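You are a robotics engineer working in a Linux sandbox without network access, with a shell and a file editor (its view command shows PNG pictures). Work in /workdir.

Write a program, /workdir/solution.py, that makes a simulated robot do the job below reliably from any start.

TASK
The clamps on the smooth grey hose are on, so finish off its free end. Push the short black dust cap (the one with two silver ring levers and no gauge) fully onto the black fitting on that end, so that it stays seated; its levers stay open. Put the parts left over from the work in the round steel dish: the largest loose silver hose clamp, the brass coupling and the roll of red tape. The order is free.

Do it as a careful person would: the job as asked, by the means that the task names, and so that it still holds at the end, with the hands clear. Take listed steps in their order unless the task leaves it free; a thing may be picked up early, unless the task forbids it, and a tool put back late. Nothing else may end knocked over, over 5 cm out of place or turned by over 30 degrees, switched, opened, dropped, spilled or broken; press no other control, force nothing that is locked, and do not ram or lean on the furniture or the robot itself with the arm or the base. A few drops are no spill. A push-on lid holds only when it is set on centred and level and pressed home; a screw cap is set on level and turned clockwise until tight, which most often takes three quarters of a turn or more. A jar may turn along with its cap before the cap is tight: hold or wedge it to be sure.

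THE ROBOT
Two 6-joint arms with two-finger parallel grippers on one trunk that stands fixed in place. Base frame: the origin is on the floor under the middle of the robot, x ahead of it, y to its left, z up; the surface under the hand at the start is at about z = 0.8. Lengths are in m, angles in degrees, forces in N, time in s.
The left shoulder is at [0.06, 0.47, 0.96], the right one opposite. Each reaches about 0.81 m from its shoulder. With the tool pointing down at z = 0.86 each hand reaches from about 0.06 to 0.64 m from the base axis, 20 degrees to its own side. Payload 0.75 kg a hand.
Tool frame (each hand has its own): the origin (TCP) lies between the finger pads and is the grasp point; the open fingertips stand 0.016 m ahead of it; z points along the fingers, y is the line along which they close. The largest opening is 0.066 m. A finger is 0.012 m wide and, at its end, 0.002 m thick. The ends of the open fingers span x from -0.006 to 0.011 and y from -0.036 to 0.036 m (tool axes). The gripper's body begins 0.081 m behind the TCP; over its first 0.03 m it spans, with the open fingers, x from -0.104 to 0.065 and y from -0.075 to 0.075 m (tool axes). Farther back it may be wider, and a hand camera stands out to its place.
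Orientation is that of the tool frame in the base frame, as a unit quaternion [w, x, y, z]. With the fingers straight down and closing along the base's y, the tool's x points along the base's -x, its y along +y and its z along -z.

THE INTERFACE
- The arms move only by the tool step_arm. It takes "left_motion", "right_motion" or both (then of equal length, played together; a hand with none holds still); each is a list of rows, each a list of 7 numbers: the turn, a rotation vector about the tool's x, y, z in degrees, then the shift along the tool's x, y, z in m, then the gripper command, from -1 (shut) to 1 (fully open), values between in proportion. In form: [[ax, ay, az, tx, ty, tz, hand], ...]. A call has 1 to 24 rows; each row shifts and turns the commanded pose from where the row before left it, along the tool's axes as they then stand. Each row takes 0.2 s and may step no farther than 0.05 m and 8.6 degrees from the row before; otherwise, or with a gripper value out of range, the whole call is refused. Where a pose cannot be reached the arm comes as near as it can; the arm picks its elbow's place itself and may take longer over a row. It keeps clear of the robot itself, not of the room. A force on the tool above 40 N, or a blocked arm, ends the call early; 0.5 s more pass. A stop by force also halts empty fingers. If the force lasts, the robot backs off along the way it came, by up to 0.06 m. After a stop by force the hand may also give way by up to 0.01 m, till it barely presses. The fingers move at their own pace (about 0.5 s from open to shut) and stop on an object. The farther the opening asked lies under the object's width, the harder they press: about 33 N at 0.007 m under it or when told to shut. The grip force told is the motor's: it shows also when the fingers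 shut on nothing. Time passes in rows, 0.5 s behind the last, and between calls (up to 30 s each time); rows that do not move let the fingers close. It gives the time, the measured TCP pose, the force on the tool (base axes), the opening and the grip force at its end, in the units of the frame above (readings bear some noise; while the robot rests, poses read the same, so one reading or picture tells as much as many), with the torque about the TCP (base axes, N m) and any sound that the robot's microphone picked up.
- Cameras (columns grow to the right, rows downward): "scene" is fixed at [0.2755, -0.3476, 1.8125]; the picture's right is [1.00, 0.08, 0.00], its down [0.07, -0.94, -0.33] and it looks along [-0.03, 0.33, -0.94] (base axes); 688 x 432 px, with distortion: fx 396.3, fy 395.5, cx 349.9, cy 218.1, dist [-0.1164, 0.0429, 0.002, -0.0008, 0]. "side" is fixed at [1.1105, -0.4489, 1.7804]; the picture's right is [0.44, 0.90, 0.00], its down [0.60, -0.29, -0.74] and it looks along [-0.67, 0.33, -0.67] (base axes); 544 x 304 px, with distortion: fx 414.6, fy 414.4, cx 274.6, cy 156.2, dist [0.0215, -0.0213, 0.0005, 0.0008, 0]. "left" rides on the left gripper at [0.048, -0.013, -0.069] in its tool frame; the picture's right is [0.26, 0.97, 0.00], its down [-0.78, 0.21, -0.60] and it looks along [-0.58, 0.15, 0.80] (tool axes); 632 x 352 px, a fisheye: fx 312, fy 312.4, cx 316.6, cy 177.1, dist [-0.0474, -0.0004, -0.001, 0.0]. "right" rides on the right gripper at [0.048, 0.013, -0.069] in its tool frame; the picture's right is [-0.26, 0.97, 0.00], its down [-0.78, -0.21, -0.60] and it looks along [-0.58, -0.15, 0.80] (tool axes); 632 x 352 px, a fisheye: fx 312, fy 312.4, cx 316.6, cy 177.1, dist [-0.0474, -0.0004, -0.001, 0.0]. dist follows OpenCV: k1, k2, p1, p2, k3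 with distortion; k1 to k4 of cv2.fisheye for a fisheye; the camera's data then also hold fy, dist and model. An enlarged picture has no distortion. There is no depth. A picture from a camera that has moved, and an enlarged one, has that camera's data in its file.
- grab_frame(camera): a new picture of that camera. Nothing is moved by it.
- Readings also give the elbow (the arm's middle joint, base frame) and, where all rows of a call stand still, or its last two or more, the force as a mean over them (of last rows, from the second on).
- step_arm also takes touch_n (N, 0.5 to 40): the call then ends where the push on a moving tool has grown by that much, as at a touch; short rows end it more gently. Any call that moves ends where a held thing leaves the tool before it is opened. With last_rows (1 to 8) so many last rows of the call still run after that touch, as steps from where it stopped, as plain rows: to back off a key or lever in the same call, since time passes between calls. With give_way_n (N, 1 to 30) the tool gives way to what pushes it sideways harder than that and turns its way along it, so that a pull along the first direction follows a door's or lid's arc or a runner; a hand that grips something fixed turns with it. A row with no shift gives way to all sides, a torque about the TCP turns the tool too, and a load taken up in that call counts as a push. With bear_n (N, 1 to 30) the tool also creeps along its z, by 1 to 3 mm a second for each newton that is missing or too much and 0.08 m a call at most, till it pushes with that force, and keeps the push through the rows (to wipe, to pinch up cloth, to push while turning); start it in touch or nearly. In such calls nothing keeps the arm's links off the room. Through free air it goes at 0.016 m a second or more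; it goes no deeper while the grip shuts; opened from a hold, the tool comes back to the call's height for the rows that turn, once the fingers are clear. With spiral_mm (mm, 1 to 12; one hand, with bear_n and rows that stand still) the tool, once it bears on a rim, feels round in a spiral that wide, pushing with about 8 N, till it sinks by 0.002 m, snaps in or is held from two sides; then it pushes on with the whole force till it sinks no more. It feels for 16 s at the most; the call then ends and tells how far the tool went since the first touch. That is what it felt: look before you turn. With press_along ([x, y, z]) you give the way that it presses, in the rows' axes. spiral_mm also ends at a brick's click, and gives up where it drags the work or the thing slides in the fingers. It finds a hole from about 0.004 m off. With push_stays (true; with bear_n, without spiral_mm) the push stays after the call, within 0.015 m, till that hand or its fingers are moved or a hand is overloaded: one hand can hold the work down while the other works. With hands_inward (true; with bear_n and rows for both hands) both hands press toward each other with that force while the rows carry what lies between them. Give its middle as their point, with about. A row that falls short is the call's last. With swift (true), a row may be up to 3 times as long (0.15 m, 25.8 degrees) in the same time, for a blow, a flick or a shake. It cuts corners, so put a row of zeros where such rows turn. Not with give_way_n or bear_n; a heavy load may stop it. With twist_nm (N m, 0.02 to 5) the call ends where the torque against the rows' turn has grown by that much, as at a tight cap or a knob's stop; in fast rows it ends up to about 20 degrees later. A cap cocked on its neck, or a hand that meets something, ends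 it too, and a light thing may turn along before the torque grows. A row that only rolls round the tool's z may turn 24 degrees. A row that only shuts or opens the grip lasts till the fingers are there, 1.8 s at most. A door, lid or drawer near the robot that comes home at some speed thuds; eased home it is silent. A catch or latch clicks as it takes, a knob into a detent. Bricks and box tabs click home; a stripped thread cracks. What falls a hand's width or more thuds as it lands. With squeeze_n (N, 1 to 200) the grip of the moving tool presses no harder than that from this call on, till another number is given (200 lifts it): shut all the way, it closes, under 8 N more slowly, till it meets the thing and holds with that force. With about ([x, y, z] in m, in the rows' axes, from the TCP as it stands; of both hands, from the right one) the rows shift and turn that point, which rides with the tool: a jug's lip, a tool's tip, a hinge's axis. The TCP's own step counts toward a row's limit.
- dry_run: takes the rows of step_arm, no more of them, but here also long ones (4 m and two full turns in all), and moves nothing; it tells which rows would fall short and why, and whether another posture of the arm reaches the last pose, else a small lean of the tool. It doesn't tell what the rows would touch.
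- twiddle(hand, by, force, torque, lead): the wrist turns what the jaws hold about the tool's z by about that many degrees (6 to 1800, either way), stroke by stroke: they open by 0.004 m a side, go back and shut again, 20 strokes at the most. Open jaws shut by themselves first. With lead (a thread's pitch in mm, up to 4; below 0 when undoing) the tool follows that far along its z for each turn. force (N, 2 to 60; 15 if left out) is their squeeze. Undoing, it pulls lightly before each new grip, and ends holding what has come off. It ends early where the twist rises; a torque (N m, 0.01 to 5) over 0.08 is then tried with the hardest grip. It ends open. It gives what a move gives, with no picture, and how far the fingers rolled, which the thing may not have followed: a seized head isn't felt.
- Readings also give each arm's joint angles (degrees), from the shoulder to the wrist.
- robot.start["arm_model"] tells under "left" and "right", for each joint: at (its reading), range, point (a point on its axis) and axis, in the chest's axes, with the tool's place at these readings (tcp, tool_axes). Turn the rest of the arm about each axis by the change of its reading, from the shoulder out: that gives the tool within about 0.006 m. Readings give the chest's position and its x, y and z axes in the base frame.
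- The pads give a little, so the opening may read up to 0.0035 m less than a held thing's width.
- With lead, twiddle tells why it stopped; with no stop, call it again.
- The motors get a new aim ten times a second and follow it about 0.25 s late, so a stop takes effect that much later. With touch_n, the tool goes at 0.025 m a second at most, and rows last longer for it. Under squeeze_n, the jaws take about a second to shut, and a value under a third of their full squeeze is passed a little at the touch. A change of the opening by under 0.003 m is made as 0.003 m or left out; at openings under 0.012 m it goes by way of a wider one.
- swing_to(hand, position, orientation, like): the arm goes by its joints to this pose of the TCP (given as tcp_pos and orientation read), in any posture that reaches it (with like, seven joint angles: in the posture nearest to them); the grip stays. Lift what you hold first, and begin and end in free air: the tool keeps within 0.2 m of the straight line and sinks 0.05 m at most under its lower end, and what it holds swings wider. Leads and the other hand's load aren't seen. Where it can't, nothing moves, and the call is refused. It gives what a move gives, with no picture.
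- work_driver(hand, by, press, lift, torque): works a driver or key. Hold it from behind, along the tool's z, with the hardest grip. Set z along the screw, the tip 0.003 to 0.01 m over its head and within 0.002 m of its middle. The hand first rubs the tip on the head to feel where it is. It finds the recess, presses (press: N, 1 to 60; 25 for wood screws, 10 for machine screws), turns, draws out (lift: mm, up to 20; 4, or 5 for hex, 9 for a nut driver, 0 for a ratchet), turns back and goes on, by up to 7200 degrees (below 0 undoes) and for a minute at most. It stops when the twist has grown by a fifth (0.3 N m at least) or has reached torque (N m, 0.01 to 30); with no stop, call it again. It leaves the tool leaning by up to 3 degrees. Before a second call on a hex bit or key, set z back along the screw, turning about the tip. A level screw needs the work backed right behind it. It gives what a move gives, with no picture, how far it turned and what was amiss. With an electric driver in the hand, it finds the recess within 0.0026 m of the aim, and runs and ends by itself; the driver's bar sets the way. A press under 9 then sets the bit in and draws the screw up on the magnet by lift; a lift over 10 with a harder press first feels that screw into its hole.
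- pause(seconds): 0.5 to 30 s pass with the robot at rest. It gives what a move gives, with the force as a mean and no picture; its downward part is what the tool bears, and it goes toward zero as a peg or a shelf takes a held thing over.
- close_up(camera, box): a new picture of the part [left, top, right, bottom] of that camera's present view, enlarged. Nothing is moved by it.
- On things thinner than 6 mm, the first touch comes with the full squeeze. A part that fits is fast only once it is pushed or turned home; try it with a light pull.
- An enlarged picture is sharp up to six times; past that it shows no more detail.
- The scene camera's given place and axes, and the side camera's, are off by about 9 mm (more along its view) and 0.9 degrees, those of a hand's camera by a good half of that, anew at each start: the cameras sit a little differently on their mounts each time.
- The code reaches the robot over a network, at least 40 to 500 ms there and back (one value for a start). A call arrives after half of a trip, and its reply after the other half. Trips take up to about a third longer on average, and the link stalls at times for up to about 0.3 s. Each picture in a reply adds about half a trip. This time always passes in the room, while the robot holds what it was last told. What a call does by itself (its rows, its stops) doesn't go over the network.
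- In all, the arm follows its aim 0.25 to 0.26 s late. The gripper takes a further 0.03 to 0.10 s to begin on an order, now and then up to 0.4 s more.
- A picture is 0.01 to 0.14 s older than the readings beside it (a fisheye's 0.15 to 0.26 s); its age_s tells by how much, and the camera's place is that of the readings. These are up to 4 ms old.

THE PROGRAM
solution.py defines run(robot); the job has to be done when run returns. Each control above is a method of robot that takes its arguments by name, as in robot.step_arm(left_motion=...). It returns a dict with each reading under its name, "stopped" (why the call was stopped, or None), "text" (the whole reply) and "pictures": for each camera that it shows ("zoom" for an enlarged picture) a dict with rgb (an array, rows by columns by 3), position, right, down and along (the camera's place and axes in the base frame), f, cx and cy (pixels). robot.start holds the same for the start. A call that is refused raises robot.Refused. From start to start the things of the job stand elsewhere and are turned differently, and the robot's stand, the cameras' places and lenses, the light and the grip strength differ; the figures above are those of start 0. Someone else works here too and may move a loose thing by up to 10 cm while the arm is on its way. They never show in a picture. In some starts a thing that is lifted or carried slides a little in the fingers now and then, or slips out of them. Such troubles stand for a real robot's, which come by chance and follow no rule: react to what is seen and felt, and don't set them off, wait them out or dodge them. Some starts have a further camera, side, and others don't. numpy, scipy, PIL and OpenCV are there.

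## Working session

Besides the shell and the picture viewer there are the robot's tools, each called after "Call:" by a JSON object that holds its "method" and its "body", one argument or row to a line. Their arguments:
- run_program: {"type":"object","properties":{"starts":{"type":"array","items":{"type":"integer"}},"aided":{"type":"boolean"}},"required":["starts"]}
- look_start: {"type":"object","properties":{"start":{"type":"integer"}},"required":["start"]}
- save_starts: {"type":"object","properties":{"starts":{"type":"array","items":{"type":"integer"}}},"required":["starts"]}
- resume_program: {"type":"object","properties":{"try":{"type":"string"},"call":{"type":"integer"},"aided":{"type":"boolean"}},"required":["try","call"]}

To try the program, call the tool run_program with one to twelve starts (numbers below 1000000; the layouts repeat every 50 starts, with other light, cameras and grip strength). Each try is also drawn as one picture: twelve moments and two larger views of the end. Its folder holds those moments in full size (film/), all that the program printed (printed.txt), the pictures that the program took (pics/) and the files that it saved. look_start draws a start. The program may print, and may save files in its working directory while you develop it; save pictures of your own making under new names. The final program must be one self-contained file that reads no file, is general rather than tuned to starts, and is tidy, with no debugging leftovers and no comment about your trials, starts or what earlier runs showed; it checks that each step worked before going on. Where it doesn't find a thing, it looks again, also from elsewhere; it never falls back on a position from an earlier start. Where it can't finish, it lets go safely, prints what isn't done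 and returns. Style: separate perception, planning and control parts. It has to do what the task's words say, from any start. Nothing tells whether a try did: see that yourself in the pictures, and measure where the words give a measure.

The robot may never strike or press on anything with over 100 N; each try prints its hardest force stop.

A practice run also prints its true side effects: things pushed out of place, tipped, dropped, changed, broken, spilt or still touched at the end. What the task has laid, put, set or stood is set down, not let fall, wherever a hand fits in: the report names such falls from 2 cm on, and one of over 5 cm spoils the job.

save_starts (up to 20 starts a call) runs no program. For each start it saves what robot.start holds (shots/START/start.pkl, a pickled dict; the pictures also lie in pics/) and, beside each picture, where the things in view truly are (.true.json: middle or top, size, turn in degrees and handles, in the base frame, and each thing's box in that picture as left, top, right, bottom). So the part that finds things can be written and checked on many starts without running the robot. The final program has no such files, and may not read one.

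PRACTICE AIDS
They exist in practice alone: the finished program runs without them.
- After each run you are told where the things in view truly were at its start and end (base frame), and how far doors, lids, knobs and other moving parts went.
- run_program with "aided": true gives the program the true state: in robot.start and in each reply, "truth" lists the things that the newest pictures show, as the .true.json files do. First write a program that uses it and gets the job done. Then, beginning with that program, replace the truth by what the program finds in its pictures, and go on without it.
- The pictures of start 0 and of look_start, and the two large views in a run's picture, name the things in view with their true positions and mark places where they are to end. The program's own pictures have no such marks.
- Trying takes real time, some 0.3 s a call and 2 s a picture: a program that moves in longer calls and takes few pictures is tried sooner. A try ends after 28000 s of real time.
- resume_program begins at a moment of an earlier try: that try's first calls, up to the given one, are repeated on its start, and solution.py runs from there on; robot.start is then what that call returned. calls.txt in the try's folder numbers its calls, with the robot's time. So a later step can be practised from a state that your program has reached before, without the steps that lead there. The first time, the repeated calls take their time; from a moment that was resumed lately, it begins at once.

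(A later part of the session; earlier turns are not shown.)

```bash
        self.rig.move(self.right, within_reach(self.right, hand.shifted(mm(-10, 15, 60))))
        self.handler.close_on(self.right, FITTING, HOSE_GRIP, HOSE_HOLD)
        self.sight.refit_load(self.right, (3, 3, 3, 8, 8, 6))

    def draw_hose(self):
        right = self.right
        for goal in plan_draw(self.left, right.pose, right.carried()):
            right.load.trail.append(goal)
            self.rig.lead(right, goal, 0.005)
            self.sight.refit_load(right, (3, 3, 3, 8, 8, 6))

    def measure(self, spread=3, refit=False):
        """The plug's and the cap's poses as the right hand's camera has them, and the cap's mouth from the tip."""
        left, right = self.left, self.right
        cap = self.sight.fit(right, CAP, self.link @ left.carried(), (spread,) * 3 + (1 + spread / 2.5,) * 3,
                             holder=left, others=[(FITTING, right.carried())])
        self.link = cap @ left.carried().inv()
        if refit:
            self.sight.refit_load(right, (1, 1, 1, 2, 2, 2), [(CAP, cap)])
        return right.carried(), cap, right.carried().inv()(cap.p)

    def advance(self, gap, plug, cap, mouth):
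        """Moves the cap on to this gap, steering it onto the plug's axis while it is still off the plug."""
        steering = 0.9 * (mouth[0] > -0.003)
        shift = plug.R @ ((gap, 0, 0) - mouth * (1, steering, steering))
        goal, back = self.left.aim, self.link.R.T
        if gap >= 0.015:
            goal = goal.turned(back @ turn_onto(cap.R[:, 0], -plug.R[:, 0]) @ back.T, self.left.carried().p)
        self.rig.follow({self.left: eased(self.left.aim, goal.shifted(back @ shift))})

    def insert(self):
        """Brings the cap over the plug in one run forward, as the joints stick where they turn back."""
        left, plug = self.left, self.right.carried()
        self.rig.move(left, self.link.inv() @ facing(plug, 0.075) @ left.load.held.inv())
        self.rig.lead(left, self.link.inv() @ facing(plug, 0.042) @ left.load.held.inv(), 0.004, 2)
        plug, cap, mouth = self.measure(10)
        for step, gap in enumerate(self.APPROACH_GAPS):
            self.advance(gap, plug, cap, mouth)
            plug, cap, mouth = self.measure(refit=step == 2)
        for _ in range(3):
            if np.hypot(*mouth[1:]) > 0.0012 and mouth[0] > 0.001:
                self.advance(mouth[0] - 0.0007, plug, cap, mouth)
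                plug, cap, mouth = self.measure()
        for gap in self.ENTRY_GAPS:
            if mouth[0] > -0.018:
                self.slack = {arm: arm.strain() for arm in (left, self.right)}
            self.advance(gap, plug, cap, mouth)
            plug, cap, mouth = self.measure(refit=gap in self.ENTRY_GAPS[1::2])
            if mouth[0] > gap + 0.008:
                return False
        return True

    def bear(self, force):
        """Strains both arms' joints so that cap and plug bear on each other along their axis."""
        paths = {}
        for arm, middle, share in ((self.left, (-0.85, 0.1), (1, 1, 1, 0.5, 0.5, 0.5)),
                                   (self.right, (-1.4, -0.3), (1, 0.4, 0.7, 1, 1, 1))):
            part, strain = arm.carried(), self.slack[arm] * (1, 0, 0, 1, 0.3, 1)
            strain[1:3] = middle
            strain += arm.linkage.strain_for(arm.joints, force * part.R[:, 0], part.p - arm.pose.p) * share
            paths[arm] = eased(arm.aim, arm.linkage.strained(arm.joints, arm.pose, strain))
        self.rig.play(paths)

    def press_home(self):
        for force in self.FORCES:
            if not self.snapped():
                self.bear(force)
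        self.bear(0)
        return self.snapped()

    def part_hands(self):
        """Takes the plug straight back from the left hand, which would sag if it moved first, and then that hand."""
        left, right = self.left, self.right
        if right.load:
            self.rig.move(right, right.aim.shifted(-0.04 * right.carried().R[:, 0] + 0.012 * UP), pace=0.008)
        self.rig.move(left, backed(left.aim, 0.02).shifted(0.02 * UP), backed(left.aim, 0.12), pace=0.02)

    def lay_hose_back(self):
        right = self.right
        rest, *trail = right.load.trail
        for goal in reversed(trail[:2]):
            self.rig.lead(right, goal, 0.005, 2)
        self.rig.lead(right, rest.shifted(0.001 * UP), 0.003, 4)
        self.handler.let_go(right, 0.022)
        self.leave_hose()

    def leave_hose(self):
        clear = backed(self.right.aim, 0.065)
        self.rig.move(self.right, within_reach(self.right, clear), pace=0.015)
        self.rig.move(self.right, within_reach(self.right, clear.shifted(mm(-80, 30, 50))))

    def stand_left_up(self):
        """Brings the left hand back to pointing down."""
        if lean(self.left.pose) > 45:
            upright, flat = laying_flat(self.left, self.left.pose)
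            self.rig.move(self.left, flat, upright)

    def fit_cap(self):
        if not self.left.load:
            self.hand_over()
        self.take_hose()
        self.draw_hose()
        for _ in range(4):
            if self.insert() and self.press_home():
                break
            self.part_hands()
            self.rig.lead(self.right, self.right.load.trail[-1], 0.005)
            self.sight.refit_load(self.right, (3, 3, 3, 8, 8, 6))
        else:
            raise Mishap("the cap did not go home")
        self.handler.let_go(self.left, FULL_OPENING)
        self.part_hands()
        self.lay_hose_back()
        self.stand_left_up()
E
cat > exp/m1.py <<'E'


def run(robot):
    rig = Rig(robot); sight = Sight(rig); handler = Handler(rig, sight); capper = Capper(rig, sight, handler)
    for arm in rig.arms.values(): sight.calibrate(arm)
    handler.look_round(KINDS)
    for kind in LEFTOVERS:
        handler.stow(kind)
    capper.fit_cap()
    handler.park(rig.left, rig.right)
E
python3 - <<'E'
s=open('/workdir/src/10_geometry.py').read()
s=s.replace('import cv2\n','''import re
from contextlib import suppress
from dataclasses import dataclass
from functools import partial
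from itertools import product
from typing import Callable

import cv2
''').replace('from scipy import ndimage\nfrom scipy.optimize import least_squares\n','')
open('/workdir/src/10_geometry.py','w').write(s)
s=open('/workdir/tools/wrap.py').read()
s+='''

def _f(x):
    if isinstance(x, Pose): return '(%s y%.0f p%.0f)' % (' '.join('%.3f' % v for v in x.p), bearing(x.R[:, 0]), np.degrees(np.arcsin(np.clip(x.R[2, 0], -1, 1))))
    if isinstance(x, Arm): return x.name[0].upper()
    if isinstance(x, Kind): return x.name.split()[-1]
    if isinstance(x, (list, tuple)): return '[' + ' '.join(_f(v) for v in x) + ']'
    if isinstance(x, float): return '%.3f' % x
    if isinstance(x, np.ndarray): return str(np.round(x * 1000, 1))
    return str(x)[:12] if isinstance(x, (int, str, bool, np.bool_)) or x is None else type(x).__name__
def _st(a): return '%s p%s off%s w%.1f q%s s%.3f' % (a.name[0].upper(), np.round(a.pose.p, 3), np.round((a.aim.p - a.pose.p) * 1000), a.width * 1000, np.round(a.joints), stretch(a, a.pose))
def _hook(cls, name, after=None, before=True):
    old = getattr(cls, name)
    def new(self, *a, **k):
        rig = getattr(self, 'rig', self); n = len(rig.robot.log) - 1
        if before: print('[%d] %s %s' % (n, name, ' '.join(_f(x) for x in a)))
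        try: r = old(self, *a, **k)
        except Mishap as e:
            if not getattr(e, 'told', 0): e.told = 1; print('   MISHAP in', name, str(e)[:150])
            raise
        if after: print('     [%d] %s: %s' % (len(rig.robot.log) - 1, name, after(self, r, *a, **k)))
        return r
    setattr(cls, name, new)
_solve = Fitter.solve
def _solve2(self, *a, **k):
    pose, score = _solve(self, *a, **k)
    note(self.image.view, [(self.parts, pose, self.others)], self.guess, pose, score); return pose, score
Fitter.solve = _solve2
_find = TopView.find
_scores = []
def _find2(self, pattern, allowed):
    pose, score = _find(self, pattern, allowed); _scores.append('%s %.2f' % ([k.name.split()[-1] for k in KINDS if k.looks is pattern][0], score)); return pose, score
TopView.find = _find2
def _sc():
    best = {}
    for s in _scores: n, v = s.split(); best[n] = max(best.get(n, -9), float(v))
    _scores.clear(); return str(best).replace("'", '')
if 'Sight' in globals():
    _hook(Sight, 'search', lambda s, r, *a: _sc() + ' ' + ' '.join(_f(k) + _f(p) for k, p in s.places.items()), False)
    _hook(Sight, 'spot', lambda s, r, arm, kind: _sc() + _f(s.places[kind]), False)
    for _n in ('look_round', 'inspect', 'stow', 'find_dish', 'put_on_bench'): _hook(Handler, _n)
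    _hook(Handler, 'close_on', lambda s, r, arm, kind, grip, hold: _st(arm) + ' lean %.0f twist %.0f err %s' % (lean(arm.pose), twist(arm, arm.pose), _f((arm.load.held @ hold).p)), False)
    _hook(Handler, 'let_go', lambda s, r, arm, w: _st(arm), False)
    _hook(Handler, 'set_down', None)
    for _n in ('hand_over', 'take_hose', 'insert', 'part_hands', 'lay_hose_back', 'stand_left_up'): _hook(Capper, _n)
    _hook(Capper, 'draw_hose', lambda s, r: _st(s.right) + _f(s.right.carried()) + ' held' + _f(s.right.load.held.p))
    _hook(Capper, 'measure', lambda s, r, *a, **k: 'mouth %s axis %s %s' % (_f(r[2]), np.round(np.degrees((r[0].inv() @ r[1]).R[1:, 0]), 1), _st(s.left)), False)
    _hook(Capper, 'bear', lambda s, r, f: 'f=%d L%s R%s %s' % (f, *(np.round([l for l in s.rig.robot.log if 'clock' in l[2]][-1][2][h + '_ft_force']) for h in ('left', 'right')), _st(s.right)), False)
'''
open('/workdir/tools/wrap.py','w').write(s)
E
tools/build.sh exp/m1.py; cat > /tmp/a.py <<'E'
exec(open('/workdir/tools/dev.py').read())
import time,types
N={'insulating tape':TAPE,'brass coupling':COUPLING,'wide hose clamp':CLAMP,'steel parts dish':DISH,'dust cap':CAP,'cam adapter':FITTING}
def true_places(T):
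    out={}
    for n,k in N.items():
        if n not in T: continue
        t=T[n]; c=np.array(t['centre']); c[2]=0.8; yaw=t['yaw']
        if k is CAP: yaw+=90; c+=0.024*heading(yaw)
        if k is FITTING: yaw-=90; c+=0.033*heading(yaw)
        if k is CLAMP: c-=0.0045*heading(yaw)
        out[k]=frame(c,heading(yaw))@k.rest
    return out
if __name__=='__main__':
  for s in range(40):
    st=start(s); L,R=Arm('left',st),Arm('right',st); P=true_places(truth(s)); out=''; corners=[p.p for p in P.values()]; t0=time.time(); cont={}
    ob=lambda k: np.concatenate([q.cylinders(p) for q,p in P.items() if q is not k])
    for k in LEFTOVERS:
        if k not in P or DISH not in P: out+=' | ?'; continue
        h=plan_hold(L,GRIPS[k],P[k],ob(k)); out+=' | '+k.name[:4]
        if h is None:
            h=plan_hold(R,GRIPS[k],P[k],ob(k))
            if h is None: out+=' NONE'; continue
            g=plan_relay(R,L,Load(k,h.inv(),GRIPS[k].widths.mean(),[]),GRIPS[k],corners,ob(k))
            if g is None: out+=' NORELAY'; continue
            q=g@h.inv(); P[k]=frame(np.r_[q.p[:2],0.8],q.R[:,0]*(1,1,0)); out+=' relay%s'%np.round(q.p[:2],2); h=plan_hold(L,GRIPS[k],P[k],ob(k))
        H=P[k]@h; out+=' l%.0f c%.0f'%(lean(H),min(99,1000*clearance(H(hand_points(GRIPS[k].opening)),ob(k))))
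        del P[k]; C=np.concatenate([np.zeros((0,4))]+[o.cylinders(p) for o,p in cont.items()])
        g=plan_drop(L,Load(k,h.inv(),GRIPS[k].widths.mean(),[]),P[DISH],C,SLOTS[k]); q=(g@h.inv()).shifted(-P[DISH].p); cont[k]=q; out+=' d%s g%.0f'%(np.round(q.p[:2]*1000).astype(int),min(99,1000*footprint_gap(k.cylinders(q),C)))
    if CAP in P: h=plan_hold(R,HANDOVER_GRIP,P[CAP],ob(CAP)); out+=' | cap '+('%.0f'%lean(P[CAP]@h) if h else 'NONE')
    if FITTING in P: H=P[FITTING]@HOSE_HOLD; path=plan_draw(L,H,P[FITTING]); out+=' draw %.3f R%.3f'%(apart(path[-1].p,H.p),stretch(R,path[-1]))
    print(s,out,'%.0fs'%(time.time()-t0))
E
cp /tmp/a.py /tmp/pl.py; python3 /tmp/a.py
```

```text
1688 solution.pyTraceback (most recent call last):
  File "/tmp/a.py", line 24, in <module>
    g=plan_relay(R,L,Load(k,h.inv(),GRIPS[k].widths.mean(),[]),GRIPS[k],corners,ob(k))
  File "/workdir/src/46_plan.py", line 172, in plan_relay
    hull = cv2.convexHull(np.float32(corners)[:, :2])
cv2.error: OpenCV(4.12.0) /io/opencv/modules/imgproc/src/convhull.cpp:143: error: (-215:Assertion failed) total >= 0 && (depth == CV_32F || depth == CV_32S) in function 'convexHull'
```

```bash
cd /workdir; sed -i 's/cv2.convexHull(np.float32(corners)\[:, :2\])/cv2.convexHull(np.float32([corner[:2] for corner in corners]))/' src/46_plan.py; python3 /tmp/pl.py 2>&1 | sed 's/  */ /g'
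```

```text
0 | bras l0 c47 d[18 24] g99 | wide l0 c32 d[ 15 -27] g6 | red relay[ 0.26 -0.07] l8 c40 d[-30 9] g-3 | cap 18 draw 0.120 R0.497 1s
1 | bras l0 c16 d[18 24] g99 | wide l0 c18 d[ 9 -24] g5 | red relay[ 0.3 -0.08] l16 c28 d[-33 3] g-2 | cap 20 draw 0.085 R0.529 1s
2 | bras l13 c12 d[21 27] g99 | wide l0 c34 d[ 12 -21] g8 | red relay[ 0.28 -0.03] l0 c24 d[-30 9] g-1 | cap 18 draw 0.085 R0.506 1s
3 | bras l26 c5 d[21 27] g99 | wide l0 c50 d[ 21 -27] g11 | red l16 c38 d[-30 6] g-0 | cap 18 draw 0.120 R0.496 1s
4 | bras l0 c13 d[18 24] g99 | wide l0 c14 d[ 9 -24] g5 | red relay[ 0.31 -0.12] l24 c14 d[-33 3] g-2 | cap 18 draw 0.085 R0.506 31s
5 | bras l0 c14 d[18 24] g99 | wide l0 c32 d[ 18 -30] g6 | red relay[ 0.45 -0.04] l24 c17 d[-30 9] g-2 | cap 18 draw 0.085 R0.506 1s
6 | bras l0 c22 d[18 24] g99 | wide l16 c4 d[ 6 -33] g5 | red l24 c12 d[-33 6] g-2 | cap 18 draw 0.085 R0.506 0s
7 | bras l0 c26 d[18 24] g99 | wide l24 c35 d[ 15 -27] g6 | red relay[0.33 0.05] l0 c41 d[-30 3] g1 | cap 18 draw 0.120 R0.496 1s
8 | bras l0 c37 d[18 24] g99 | wide relay[ 0.32 -0.02] l0 c13 d[ 3 -24] g8 | red relay[ 0.32 -0.02] l0 c33 d[-33 9] g-3 | cap 18 draw 0.110 R0.560 1s
9 | bras l0 c47 d[18 24] g99 | wide relay[0.29 0.04] l0 c20 d[ 6 -33] g6 | red relay[0.29 0.04] l0 c31 d[-30 6] g-1 | cap 18 draw 0.120 R0.496 1s
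10 | bras l0 c19 d[18 24] g99 | wide l16 c41 d[ 6 -33] g5 | red NORELAY | cap 18 draw 0.110 R0.560 28s
11 | bras l0 c19 d[18 24] g99 | wide l0 c11 d[ 6 -24] g6 | red relay[ 0.33 -0.01] l0 c27 d[-33 6] g-3 | cap 18 draw 0.110 R0.560 1s
12 | bras l10 c12 d[15 21] g99 | wide l8 c24 d[ 15 -27] g2 | red NORELAY | cap 18 draw 0.110 R0.560 29s
13 | bras l0 c25 d[18 24] g99 | wide l0 c14 d[ 9 -33] g5 | red l8 c33 d[-33 9] g-3 | cap 18 draw 0.085 R0.507 1s
14 | bras l0 c42 d[18 24] g99 | wide l16 c16 d[ 18 -30] g6 | red relay[0.32 0.05] l0 c48 d[-30 9] g-2 | cap 18 draw 0.120 R0.496 1s
15 | bras l0 c23 d[18 24] g99 | wide l0 c22 d[ 9 -24] g5 | red l16 c22 d[-33 3] g-2 | cap 20 draw 0.085 R0.530 0s
16 | bras l0 c29 d[18 24] g99 | wide l0 c43 d[ 6 -24] g6 | red l24 c23 d[-33 6] g-3 | cap 18 draw 0.085 R0.506 0s
17 | bras l8 c13 d[18 27] g99 | wide l0 c14 d[ 15 -33] g3 | red relay[0.35 0.09] l0 c18 d[-30 0] g2 | cap 18 draw 0.110 R0.560 5s
18 | bras l8 c13 d[18 24] g99 | wide l0 c48 d[ 15 -30] g6 | red l8 c30 d[-30 -3] g-1 | cap 18 draw 0.085 R0.506 1s
19 | bras l13 c13 d[21 27] g99 | wide l16 c37 d[ 21 -27] g11 | red l8 c41 d[-30 6] g-2 | cap 18 draw 0.120 R0.496 0s
20 | bras l0 c30 d[18 24] g99 | wide l16 c14 d[ 15 -33] g5 | red relay[0.34 0.03] l0 c31 d[-33 6] g-2 | cap 18 draw 0.150 R0.540 1s
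21 | bras l0 c16 d[18 24] g99 | wide l16 c19 d[ 18 -30] g8 | red relay[ 0.28 -0.12] l24 c31 d[-30 6] g-1 | cap 18 draw 0.085 R0.506 1s
22 | bras l0 c22 d[18 24] g99 | wide l0 c14 d[ 15 -27] g6 | red l16 c23 d[-33 9] g-4 | cap 20 draw 0.085 R0.529 1s
23 | bras l13 c11 d[21 27] g99 | wide l0 c37 d[ 12 -24] g11 | red l24 c23 d[-30 6] g-0 | cap 26 draw 0.085 R0.572 1s
24 | bras l13 c-0 d[18 21] g99 | wide l8 c17 d[ 12 -24] g7 | red relay[0.38 0.02] l0 c35 d[-33 -3] g-3 | cap 18 draw 0.120 R0.496 1s
25 | bras l10 c13 d[12 24] g99 | wide l16 c18 d[ 0 -30] g5 | red l24 c28 d[-33 6] g-3 | cap 18 draw 0.150 R0.540 1s
26 | bras l0 c53 d[18 24] g99 | wide l0 c20 d[ 12 -30] g5 | red l0 c20 d[-33 12] g-3 | cap 18 draw 0.085 R0.506 1s
27 | bras l0 c7 d[18 24] g99 | wide l16 c29 d[ 18 -30] g8 | red relay[0.33 0.05] l0 c37 d[-30 6] g-1 | cap 18 draw 0.120 R0.496 1s
28 | bras l16 c-2 d[18 27] g99 | wide l8 c21 d[ 6 -33] g5 | red l8 c19 d[-30 12] g-2 | cap 18 draw 0.085 R0.506 0s
29 | bras l0 c29 d[18 24] g99 | wide l8 c2 d[ 9 -24] g5 | red relay[ 0.31 -0.09] l16 c35 d[-33 3] g-2 | cap 20 draw 0.085 R0.529 1s
30 | bras l0 c38 d[18 24] g99 | wide l16 c6 d[ 18 -30] g6 | red relay[0.26 0.01] l0 c36 d[-30 9] g-2 | cap 18 draw 0.120 R0.496 1s
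31 | bras l10 c24 d[21 27] g99 | wide l8 c24 d[ 18 -30] g10 | red relay[ 0.33 -0.07] l16 c32 d[-30 12] g0 | cap 18 draw 0.150 R0.540 1s
32 | bras l19 c2 d[21 27] g99 | wide l16 c12 d[ 18 -21] g6 | red relay[ 0.33 -0.07] l16 c34 d[-30 3] g2 | cap 26 draw 0.085 R0.572 1s
33 | bras l10 c25 d[12 24] g99 | wide l16 c14 d[ 6 -30] g3 | red relay[ 0.33 -0.07] l16 c32 d[-33 3] g-2 | cap 18 draw 0.150 R0.540 1s
34 | bras l19 c-2 d[21 27] g99 | wide l24 c16 d[ 18 -30] g6 | red relay[0.38 0.05] l0 c35 d[-27 0] g2 | cap 18 draw 0.150 R0.540 1s
35 | bras l0 c33 d[18 24] g99 | wide l16 c13 d[ 15 -33] g6 | red relay[ 0.32 -0.02] l0 c33 d[-33 6] g-2 | cap 18 draw 0.110 R0.559 1s
36 | bras l0 c16 d[18 24] g99 | wide l0 c27 d[ 6 -24] g6 | red relay[ 0.27 -0.07] l8 c37 d[-33 6] g-3 | cap 18 draw 0.120 R0.497 1s
37 | bras l0 c16 d[18 24] g99 | wide l16 c43 d[ 6 -33] g5 | red l0 c41 d[-33 6] g-2 | cap 18 draw 0.110 R0.560 1s
38 | bras l0 c25 d[18 24] g99 | wide l0 c32 d[ 9 -24] g5 | red l0 c30 d[-33 3] g-2 | cap 20 draw 0.085 R0.529 1s
39 | bras l10 c8 d[21 27] g99 | wide l0 c19 d[ 15 -33] g6 | red relay[ 0.28 -0.12] l24 c31 d[-30 0] g2 | cap 18 draw 0.085 R0.506 1s
```

```bash
cd /workdir; ls; ls src exp tools runs | head -100; wc -l src/*.py exp/m1.py
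```

```text
__pycache__
exp
pics
runs
shots
solution.py
src
start0
tools
v
exp:
cap.pkl
d1.py
e1.py
e10.py
e11.py
e2.py
e3.py
e4.py
e5.py
e6.py
e7.py
e8.py
e9.py
fin.pkl
fin2.pkl
fit.pkl
m1.py
models0.py
p.pkl
r1.py

runs:
003_start0
004_start3
005_start3
006_start7
007_start7
008_start3
009_start20
009_start23
010_start7
011_start7
012_start7
013_start7
014_start7
015_start7
016_start7
017_start7
018_start1
018_start20
018_start23
018_start36
018_start6
018_start8

src:
10_geometry.py
20_fit.py
30_models.py
35_survey.py
38_kinds.py
45_linkage.py
46_plan.py
50_control.py
55_sight.py
60_handling.py
70_capping.py

tools:
build.sh
bundle.py
dev.py
fits.py
kin.py
mont.py
trace.py
tstat.py
wrap.py
  173 src/10_geometry.py
  286 src/20_fit.py
   72 src/30_models.py
  126 src/35_survey.py
   35 src/38_kinds.py
   47 src/45_linkage.py
  236 src/46_plan.py
  177 src/50_control.py
   95 src/55_sight.py
  148 src/60_handling.py
  166 src/70_capping.py
   10 exp/m1.py
 1571 total
```

```bash
cd /workdir; cat src/10_geometry.py src/45_linkage.py src/46_plan.py
```

```text
import re
from contextlib import suppress
from dataclasses import dataclass
from functools import partial
from itertools import product
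from typing import Callable

import cv2
import numpy as np
from scipy.spatial.transform import Rotation

# ---------------------------------------------------------------------------
# Geometry
# ---------------------------------------------------------------------------

MM = 0.001
UP = np.array([0.0, 0.0, 1.0])


def mm(*lengths):
    return np.array(lengths, float) * MM


def unit(v):
    v = np.asarray(v, float)
    return v / np.maximum(np.linalg.norm(v, axis=-1, keepdims=True), 1e-12)


def heading(degrees):
    """The level unit vector with this bearing."""
    a = np.radians(degrees)
    return np.array([np.cos(a), np.sin(a), 0.0])


def bearing(v):
    return float(np.degrees(np.arctan2(v[1], v[0])))


def wrap(degrees, period=360.0):
    return (degrees + period / 2) % period - period / 2


def angle_between(a, b):
    return float(np.degrees(np.arccos(np.clip(unit(a) @ unit(b), -1, 1))))


def turn(axis, degrees):
    return Rotation.from_rotvec(unit(axis) * np.radians(degrees)).as_matrix()


def turn_onto(a, b):
    """The least rotation that takes direction a to direction b."""
    return turn(np.cross(a, b), angle_between(a, b))


class Pose:
    """A rigid motion; pose @ pose chains them and pose(points) applies one."""

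    def __init__(self, p=(0, 0, 0), R=None):
        self.p = np.array(p, float)
        self.R = np.eye(3) if R is None else np.array(R, float)

    def __matmul__(self, other):
        return Pose(self.p + self.R @ other.p, self.R @ other.R)

    def __call__(self, points):
        return np.asarray(points, float) @ self.R.T + self.p

    @staticmethod
    def from_vector(v):
        return Pose(v[:3], Rotation.from_rotvec(v[3:6]).as_matrix())

    def vector(self):
        return np.r_[self.p, Rotation.from_matrix(self.R).as_rotvec()]

    def inv(self):
        return Pose(-self.R.T @ self.p, self.R.T)

    def shifted(self, by):
        return Pose(self.p + by, self.R)

    def turned(self, R, about=None):
        about = self.p if about is None else about
        return Pose(about + R @ (self.p - about), R @ self.R)

    def gap_to(self, other):
        """Distance and angle in degrees to another pose."""
        angle = Rotation.from_matrix(self.R.T @ other.R).magnitude()
        return float(np.linalg.norm(other.p - self.p)), float(np.degrees(angle))

    def toward(self, other, share):
        rotvec = Rotation.from_matrix(self.R.T @ other.R).as_rotvec()
        return Pose(self.p + share * (other.p - self.p),
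                    self.R @ Rotation.from_rotvec(share * rotvec).as_matrix())


def frame(p, x, z=UP):
    """The pose at p with this x axis and its z axis as near to z as can be."""
    x = unit(x)
    y = unit(np.cross(z, x))
    return Pose(p, np.column_stack([x, y, np.cross(x, y)]))


def hand_pose(p, camera_side, pitch=0.0, roll=0.0):
    """Fingers down, the camera's side on that bearing; pitch leans the hand to that side, roll about it."""
    x = heading(camera_side)
    return frame(p, x, -UP).turned(turn(x, roll) @ turn(np.cross(UP, x), pitch))


def ball(middle, radius):
    """Points on the surface of a sphere."""
    return middle + radius * unit([d for d in np.ndindex(3, 3, 3) if d != (1, 1, 1)] - np.ones(3))


def apart(a, b):
    """The level distance between points."""
    return np.linalg.norm((np.asarray(a) - b)[..., :2], axis=-1)


class View:
    """A picture with its lens and the camera's pose (x right, y down, z ahead)."""

    def __init__(self, picture):
        self.rgb = np.asarray(picture["rgb"])
        self.height, self.width = self.rgb.shape[:2]
        axes = np.column_stack([picture["right"], picture["down"], picture["along"]])
        self.pose = Pose(picture["position"], Rotation.from_matrix(axes).as_matrix())
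        self.f = np.array([picture["f"], picture.get("fy", picture["f"])], float)
        self.c = np.array([picture["cx"], picture["cy"]], float)
        self.model = picture.get("model") if picture.get("dist") is not None else None
        self.dist = np.array(picture["dist"], float) if self.model else None

    def project(self, points):
        """Pixels of points; those behind the camera come out far off the picture."""
        q = (np.asarray(points, float) - self.pose.p) @ self.pose.R
        ahead = q[..., 2:] > 1e-3
        xy = q[..., :2] / np.where(ahead, q[..., 2:], 1.0)
        r2 = np.sum(xy * xy, -1, keepdims=True)
        if self.model == "fisheye":
            r = np.sqrt(r2) + 1e-9
            t = np.arctan(r)
            xy = xy * t * np.polyval(np.r_[self.dist[3::-1], 1.0], t * t) / r
        elif self.model:
            k1, k2, p1, p2, k3 = self.dist
            x, y = xy[..., :1], xy[..., 1:]
            xy = xy * (1 + r2 * (k1 + r2 * (k2 + r2 * k3))) + np.concatenate(
                [2 * p1 * x * y + p2 * (r2 + 2 * x * x), p1 * (r2 + 2 * y * y) + 2 * p2 * x * y], -1)
            ahead = ahead & (r2 < 2.0)
        return np.where(ahead, xy * self.f + self.c, -1e4)

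    def rays(self, pixels):
        pixels = np.asarray(pixels, float)
        xy = ((pixels - self.c) / self.f).reshape(-1, 1, 2)
        if self.model == "fisheye":
            xy = cv2.fisheye.undistortPoints(xy, np.eye(3), self.dist[:4])
        elif self.model:
            xy = cv2.undistortPoints(xy, np.eye(3), self.dist)
        xy = xy.reshape(pixels.shape)
        return unit(np.concatenate([xy, np.ones_like(xy[..., :1])], -1)) @ self.pose.R.T

    def on_level(self, pixels, z):
        rays = self.rays(pixels)
        return self.pose.p + rays * (z - self.pose.p[2]) / rays[..., 2:]

    def shows(self, pixels, margin=2):
        u, v = pixels[..., 0], pixels[..., 1]
        return (u >= margin) & (v >= margin) & (u < self.width - 1 - margin) & (v < self.height - 1 - margin)


def sample(image, pixels):
    """Bilinear samples of an image at an array of pixels with two leading axes."""
    pixels = np.asarray(pixels, np.float32)
    return cv2.remap(image, pixels[..., 0], pixels[..., 1], cv2.INTER_LINEAR)


# ---------------------------------------------------------------------------
# Planning: how an arm's joints carry its hand
# ---------------------------------------------------------------------------

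class Linkage:
    """The six turning joints of an arm; angles in degrees."""

    TURNING = [0, 1, 3, 4, 5, 6]
    STIFFNESS = np.array([2.6, 2.5, 3.0, 1.8, 1.8, 0.26])  # N m a degree

    def __init__(self, model, chest):
        self.rest = np.array(model["at"])[self.TURNING]
        self.limits = np.array(model["range"])[self.TURNING]
        self.points = chest(model["point"])[self.TURNING]
        self.axes = unit(np.array(model["axis"])[self.TURNING]) @ chest.R.T
        self.tool = chest @ Pose(model["tcp"], Rotation.from_matrix(np.transpose(model["tool_axes"])).as_matrix())

    def forward(self, joints):
        """The tool's pose and its Jacobian."""
        link, axes, points = Pose(), [], []
        for point, axis, angle in zip(self.points, self.axes, joints - self.rest):
            axes.append(link.R @ axis)
            points.append(link(point))
            link = link @ Pose().turned(turn(axis, angle), point)
        tool = link @ self.tool
        return tool, np.column_stack([np.cross(axes, tool.p - points), axes]).T

    def inverse(self, goal, joints):
        for _ in range(20):
            tool, jacobian = self.forward(joints)
            error = np.r_[goal.p - tool.p, Rotation.from_matrix(goal.R @ tool.R.T).as_rotvec()]
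            joints = joints + np.degrees(np.linalg.solve(jacobian.T @ jacobian + 1e-6 * np.eye(6), jacobian.T @ error))
        return joints

    def strain(self, joints, pose, aim):
        """How far each joint's aim lies beyond its reading."""
        return self.inverse(self.forward(joints)[0] @ pose.inv() @ aim, joints) - joints

    def strained(self, joints, pose, strain):
        """The aim that strains the joints so."""
        return pose @ self.forward(joints)[0].inv() @ self.forward(joints + strain)[0]

    def strain_for(self, joints, force, lever):
        """The strain that bears a force at a point which lies by the lever from the TCP."""
        return self.forward(joints)[1].T @ np.r_[force, np.cross(lever, force)] / self.STIFFNESS


# ---------------------------------------------------------------------------
# Planning: holds, and places to set things down
# ---------------------------------------------------------------------------

REACH = 0.572  # from shoulder to wrist, with something to spare
DISH_FLOOR = 0.002


def wrist(hand):
    return hand((0, 0, -0.2))


def stretch(arm, hand):
    return float(np.linalg.norm(wrist(hand) - arm.shoulder))


def lean(hand):
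    return angle_between(hand.R[:, 2], -UP)


def homeward(arm, point):
    """The bearing from a point to the arm's shoulder."""
    return bearing(arm.shoulder - point) % 360


def twist(arm, hand):
    """How far the camera's side is turned away from the shoulder."""
    return wrap(bearing(turn_onto(hand.R[:, 2], -UP) @ hand.R[:, 0]) - homeward(arm, wrist(hand)))


def effort(arm, hand):
    """How awkward a pose is for the arm; infinite beyond its reach."""
    far, turned = stretch(arm, hand), abs(twist(arm, hand))
    return np.inf if far > REACH or turned > 135 else turned / 60 + max(far - 0.55, 0) / 0.015


def within_reach(arm, hand):
    """The pose, drawn toward the shoulder as far as the arm needs it."""
    return hand.shifted(heading(homeward(arm, wrist(hand))) * max(stretch(arm, hand) - REACH - 0.01, 0) * 1.05)


def backed(hand, distance):
    return hand @ Pose((0, 0, -distance))


def swing(arm, start, goal, share):
    """A pose between two others, turning the way round that the wrist can go."""
    sides = [homeward(arm, wrist(hand)) + twist(arm, hand) for hand in (start, goal)]
    upright = hand_pose(start.p + share * (goal.p - start.p), sides[0] + share * (sides[1] - sides[0]))
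    return upright.turned(turn_onto(-UP, start.R[:, 2] + share * (goal.R[:, 2] - start.R[:, 2])))


def parked(arm):
    return hand_pose((0.29, 0.5 * arm.side, 1.03), 180)


def lookout(arm, point, back=0.05, height=0.14):
    """A pose from which the hand's camera sees a place on the bench."""
    side = homeward(arm, point)
    p = np.r_[point[:2], BENCH + height] + back * heading(side)
    poses = [hand_pose(p, side, pitch) for pitch in range(0, 25, 4)]
    return within_reach(arm, next((hand for hand in poses if stretch(arm, hand) < REACH), poses[-1]))


def hand_points(opening):
    """The hand's outermost points, in the tool frame."""
    half = opening / 2 / MM
    fingers = [(x, half + 2 + 0.42 * (17 - z), z) for z in (17, 8, -2, -12, -22, -32, -42)
               for x in (-3.2 - 0.34 * (17 - z), 1.8, 6.8 + 0.2 * (17 - z))]
    body = [(64, 30, -56), (64, 0, -56), (28, 75, -81), (-28, 75, -81), (-111, 30, -96)]
    return np.array([(x, s * y, z) for x, y, z in fingers + body for s in (1, -1)]) * MM


def clearance(points, cylinders):
    """How far a set of points keeps from upright cylinders; sets may be stacked."""
    if not len(cylinders):
        return np.ones(points.shape[:-2])
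    beside = apart(points[..., None, :2], cylinders[:, :2]) - cylinders[:, 2]
    return np.maximum(beside, points[..., 2:] - cylinders[:, 3]).min((-1, -2))


def footprint_gap(own, cylinders):
    """How far a footprint keeps from upright cylinders; footprints may be stacked."""
    if not len(cylinders):
        return np.ones(own.shape[:-2])
    return (apart(own[..., None, :2], cylinders[:, :2]) - own[..., 2:3] - cylinders[:, 2]).min((-1, -2))


@dataclass
class Grip:
    """Hand poses in a thing's frame; the opening to come with, and the widths that a good hold reads."""

    holds: list
    opening: float
    widths: tuple


def bench_grip(places, opening, widths, gap, rolls=(0,)):
    """Holds at these (point, camera side), with the finger tips a gap above the bench; in mm."""
    tips = np.array([(x, y, 17) for x in (-3.2, 6.8) for y in (-opening / 2, opening / 2)]) * MM
    holds = []
    for (point, side), pitch, roll in product(places, range(-24, 25, 8), rolls):
        hand = hand_pose(mm(*point), side, pitch, roll)
        holds.append(hand @ Pose((-1.8 * MM, 0, (gap * MM - hand(tips)[:, 2].min()) / hand.R[2, 2])))
    return Grip(holds, opening * MM, mm(*widths))


def cap_grip(leans):
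    """Holds on the closed end, behind the levers, at these (camera side, pitch)."""
    holds = [Pose(R=turn((1, 0, 0), roll)) @ hand_pose(mm(-33, 0, 6 + abs(roll) / 8), side, pitch)
             for side, pitch in leans for roll in (0, 8, -8)]
    return Grip(holds, 0.056, mm(31, 41))


GRIPS = {
    TAPE: bench_grip([(24 * heading(side + s * 90) + 12 * UP, side) for side in range(0, 360, 20) for s in (1, -1)],
                     34, (9, 23), 4),
    COUPLING: bench_grip([((0, 0, 13.5), side) for side in (0, 180)], 50, (19, 38), 3, (0, 10, -10)),
    CLAMP: bench_grip([((0, 0, 6), side + offset) for side in (0, 180) for offset in range(-20, 41, 10)],
                      58, (32, 48), 1.5),
    CAP: cap_grip(product((0, 180), range(-24, 25, 8))),
}
HANDOVER_GRIP = cap_grip([(0, 18), (0, 25)])


def plan_hold(arm, grip, pose, obstacles):
    """The best of a grip's holds for this arm on a thing at this pose; None where none will do."""
    points, best, least = hand_points(grip.opening), None, np.inf
    for hold in grip.holds:
        hand = pose @ hold
        cost = effort(arm, hand) + lean(hand) / 10
        if cost < least:
            room = clearance(hand(points), obstacles)
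            cost += max(0.012 - room, 0) / 0.0015 if room > -0.003 else np.inf
            if cost < least:
                best, least = hold, cost
    return best


def resting(kind, held, tilt):
    """The hand that sets a held thing on the level at the origin, with the thing tilted by this rotation."""
    pose = Pose(R=tilt) @ kind.rest
    dip = max(r * MM * np.hypot(*tilt[2, :2]) - tilt[2, :2] @ mm(x, y) for x, y, r, _ in kind.footprint)
    return (pose @ held.inv()).shifted(dip * UP)


def plan_drop(arm, load, dish, contents, slot):
    """The hand pose that sets a leftover on the dish's floor near a slot, clear of the wall and the contents."""
    level = load.held.inv()
    tilt = turn(np.cross(level.R[:, 2], -UP), max(lean(level) - 10, 0))
    spots = np.array([(x, y, 0) for x, y in product(np.arange(-42, 43, 3), repeat=2) if np.hypot(x, y) < 43]) * MM
    floor, best, least = dish.p + DISH_FLOOR * UP, None, np.inf
    for yaw in range(0, 360, 15):
        hand = Pose((0, 0, BENCH + DISH_FLOOR), turn(UP, yaw)) @ resting(load.kind, load.held, tilt)
        own = load.kind.cylinders(hand @ load.held) + np.c_[spots, spots[:, 2]][:, None]
        points = hand(hand_points(load.width + 0.008)) + spots[:, None]
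        height = points[..., 2] - BENCH
        wall = np.maximum(0.059 + 0.34 * height - apart(points, np.zeros(3)), height - 0.048).min(1)
        rim = (0.062 - apart(own[..., :2], np.zeros(2)) - own[..., 2]).min(1)
        room = np.minimum.reduce([wall, rim, clearance(points, contents), footprint_gap(own, contents)])
        costs = apart(spots + (hand @ load.held).p, slot) / 0.004 - np.minimum(room, 0.005) / 0.0005
        goal = hand.shifted(floor - (BENCH + DISH_FLOOR) * UP + spots[costs.argmin()])
        if costs.min() + effort(arm, goal) < least:
            best, least = goal, costs.min() + effort(arm, goal)
    return best


def plan_relay(giver, taker, load, grip, corners, obstacles):
    """The hand pose that sets a thing on a free part of the bench, among the corners, where the taker can get it."""
    hull = cv2.convexHull(np.float32([corner[:2] for corner in corners]))
    spots = [np.array([x, y, BENCH]) for x, y in product(np.arange(0.2, 0.56, 0.01), np.arange(-0.3, 0.3, 0.01))
             if cv2.pointPolygonTest(hull, (x, y), False) >= 0]

    def merit(spot):
        room = min(clearance(spot[None], obstacles), 0.06)
        return 3 * room - max(apart(spot, giver.shoulder) - 0.55, apart(spot, taker.shoulder) - 0.6, -0.02)

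    level = resting(load.kind, load.held, np.eye(3))
    for spot in sorted(spots, key=merit, reverse=True)[:60]:
        options = []
        for yaw, tip in product(range(0, 360, 15), (0, 10)):
            axis = heading(homeward(giver, spot) + 90 - yaw)
            hand = Pose(spot, turn(UP, yaw)) @ (resting(load.kind, load.held, turn(axis, tip)) if tip else level)
            options.append((effort(giver, hand) + tip / 5, yaw, hand))
        for cost, yaw, hand in sorted(options, key=lambda option: option[0]):
            pose = Pose(spot, turn(UP, yaw)) @ load.kind.rest
            if (np.isfinite(cost) and lean(hand) < 27
                    and footprint_gap(load.kind.cylinders(pose), obstacles) > 0.012
                    and clearance(hand(hand_points(load.width + 0.016)), obstacles) > 0.008
                    and plan_hold(taker, grip, pose.shifted(0.015 * heading(homeward(taker, spot) + 180)), obstacles)):
                return hand
    return None


# ---------------------------------------------------------------------------
# Planning: the cap and the hose
# ---------------------------------------------------------------------------

SEAT_DEPTH = 0.023
MEETING = frame((0.38, -0.10, 0.94), heading(-62) - 0.15 * UP)
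HOSE_HOLD = hand_pose(mm(-44, 0, 9), 180, -10, -12)
HOSE_GRIP = Grip([HOSE_HOLD], 0.055, mm(19, 31))


def end_on(cap):
    """The hold from behind on the cap's closed end, one finger above it and one below."""
    axis = cap.R[:, 0]
    return frame(cap(mm(-31, 0, 0)), np.cross(UP, axis), axis)


def facing(plug, gap):
    """The cap's pose with its mouth this far before the plug's tip."""
    return frame(plug((gap, 0, 0)), -plug.R[:, 0])


def laying_flat(arm, goal):
    """Poses by which the hand comes from pointing down to pointing outward, within the arm's own plane."""
    out = heading(bearing(goal.p - arm.shoulder))
    upright = hand_pose(arm.shoulder + 0.40 * out + 0.04 * UP, bearing(out) + 90)
    return upright, Pose(arm.shoulder + 0.53 * out + 0.02 * UP, turn(np.cross(out, UP), 82) @ upright.R)


def plan_draw(pusher, hand, plug):
    """Hand poses that lift the hose's end and bend it round, as little as lets the pushing arm seat the cap."""
    side = bearing(plug.R[:, 0]) + 180
    for length in np.arange(0.085, 0.151, 0.005):
        way = length * heading(side + 136 + 150 * max(length - 0.115, 0))
        stages = ((0.05, 0.035, 0, 3, -12), (0.52, 0.04, -10, 15, -5), (1, 0.04, -20, 28, 0), (1, 0.04, -20, 17, 0))
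        path = [hand_pose(hand.p + share * way + lift * UP, side + yaw, pitch, roll)
                for share, lift, yaw, pitch, roll in stages]
        lifted = path[-1] @ hand_pose(HOSE_HOLD.p, 180, -6).inv()
        if stretch(pusher, end_on(facing(lifted, -SEAT_DEPTH))) < REACH:
            break
    return path
```

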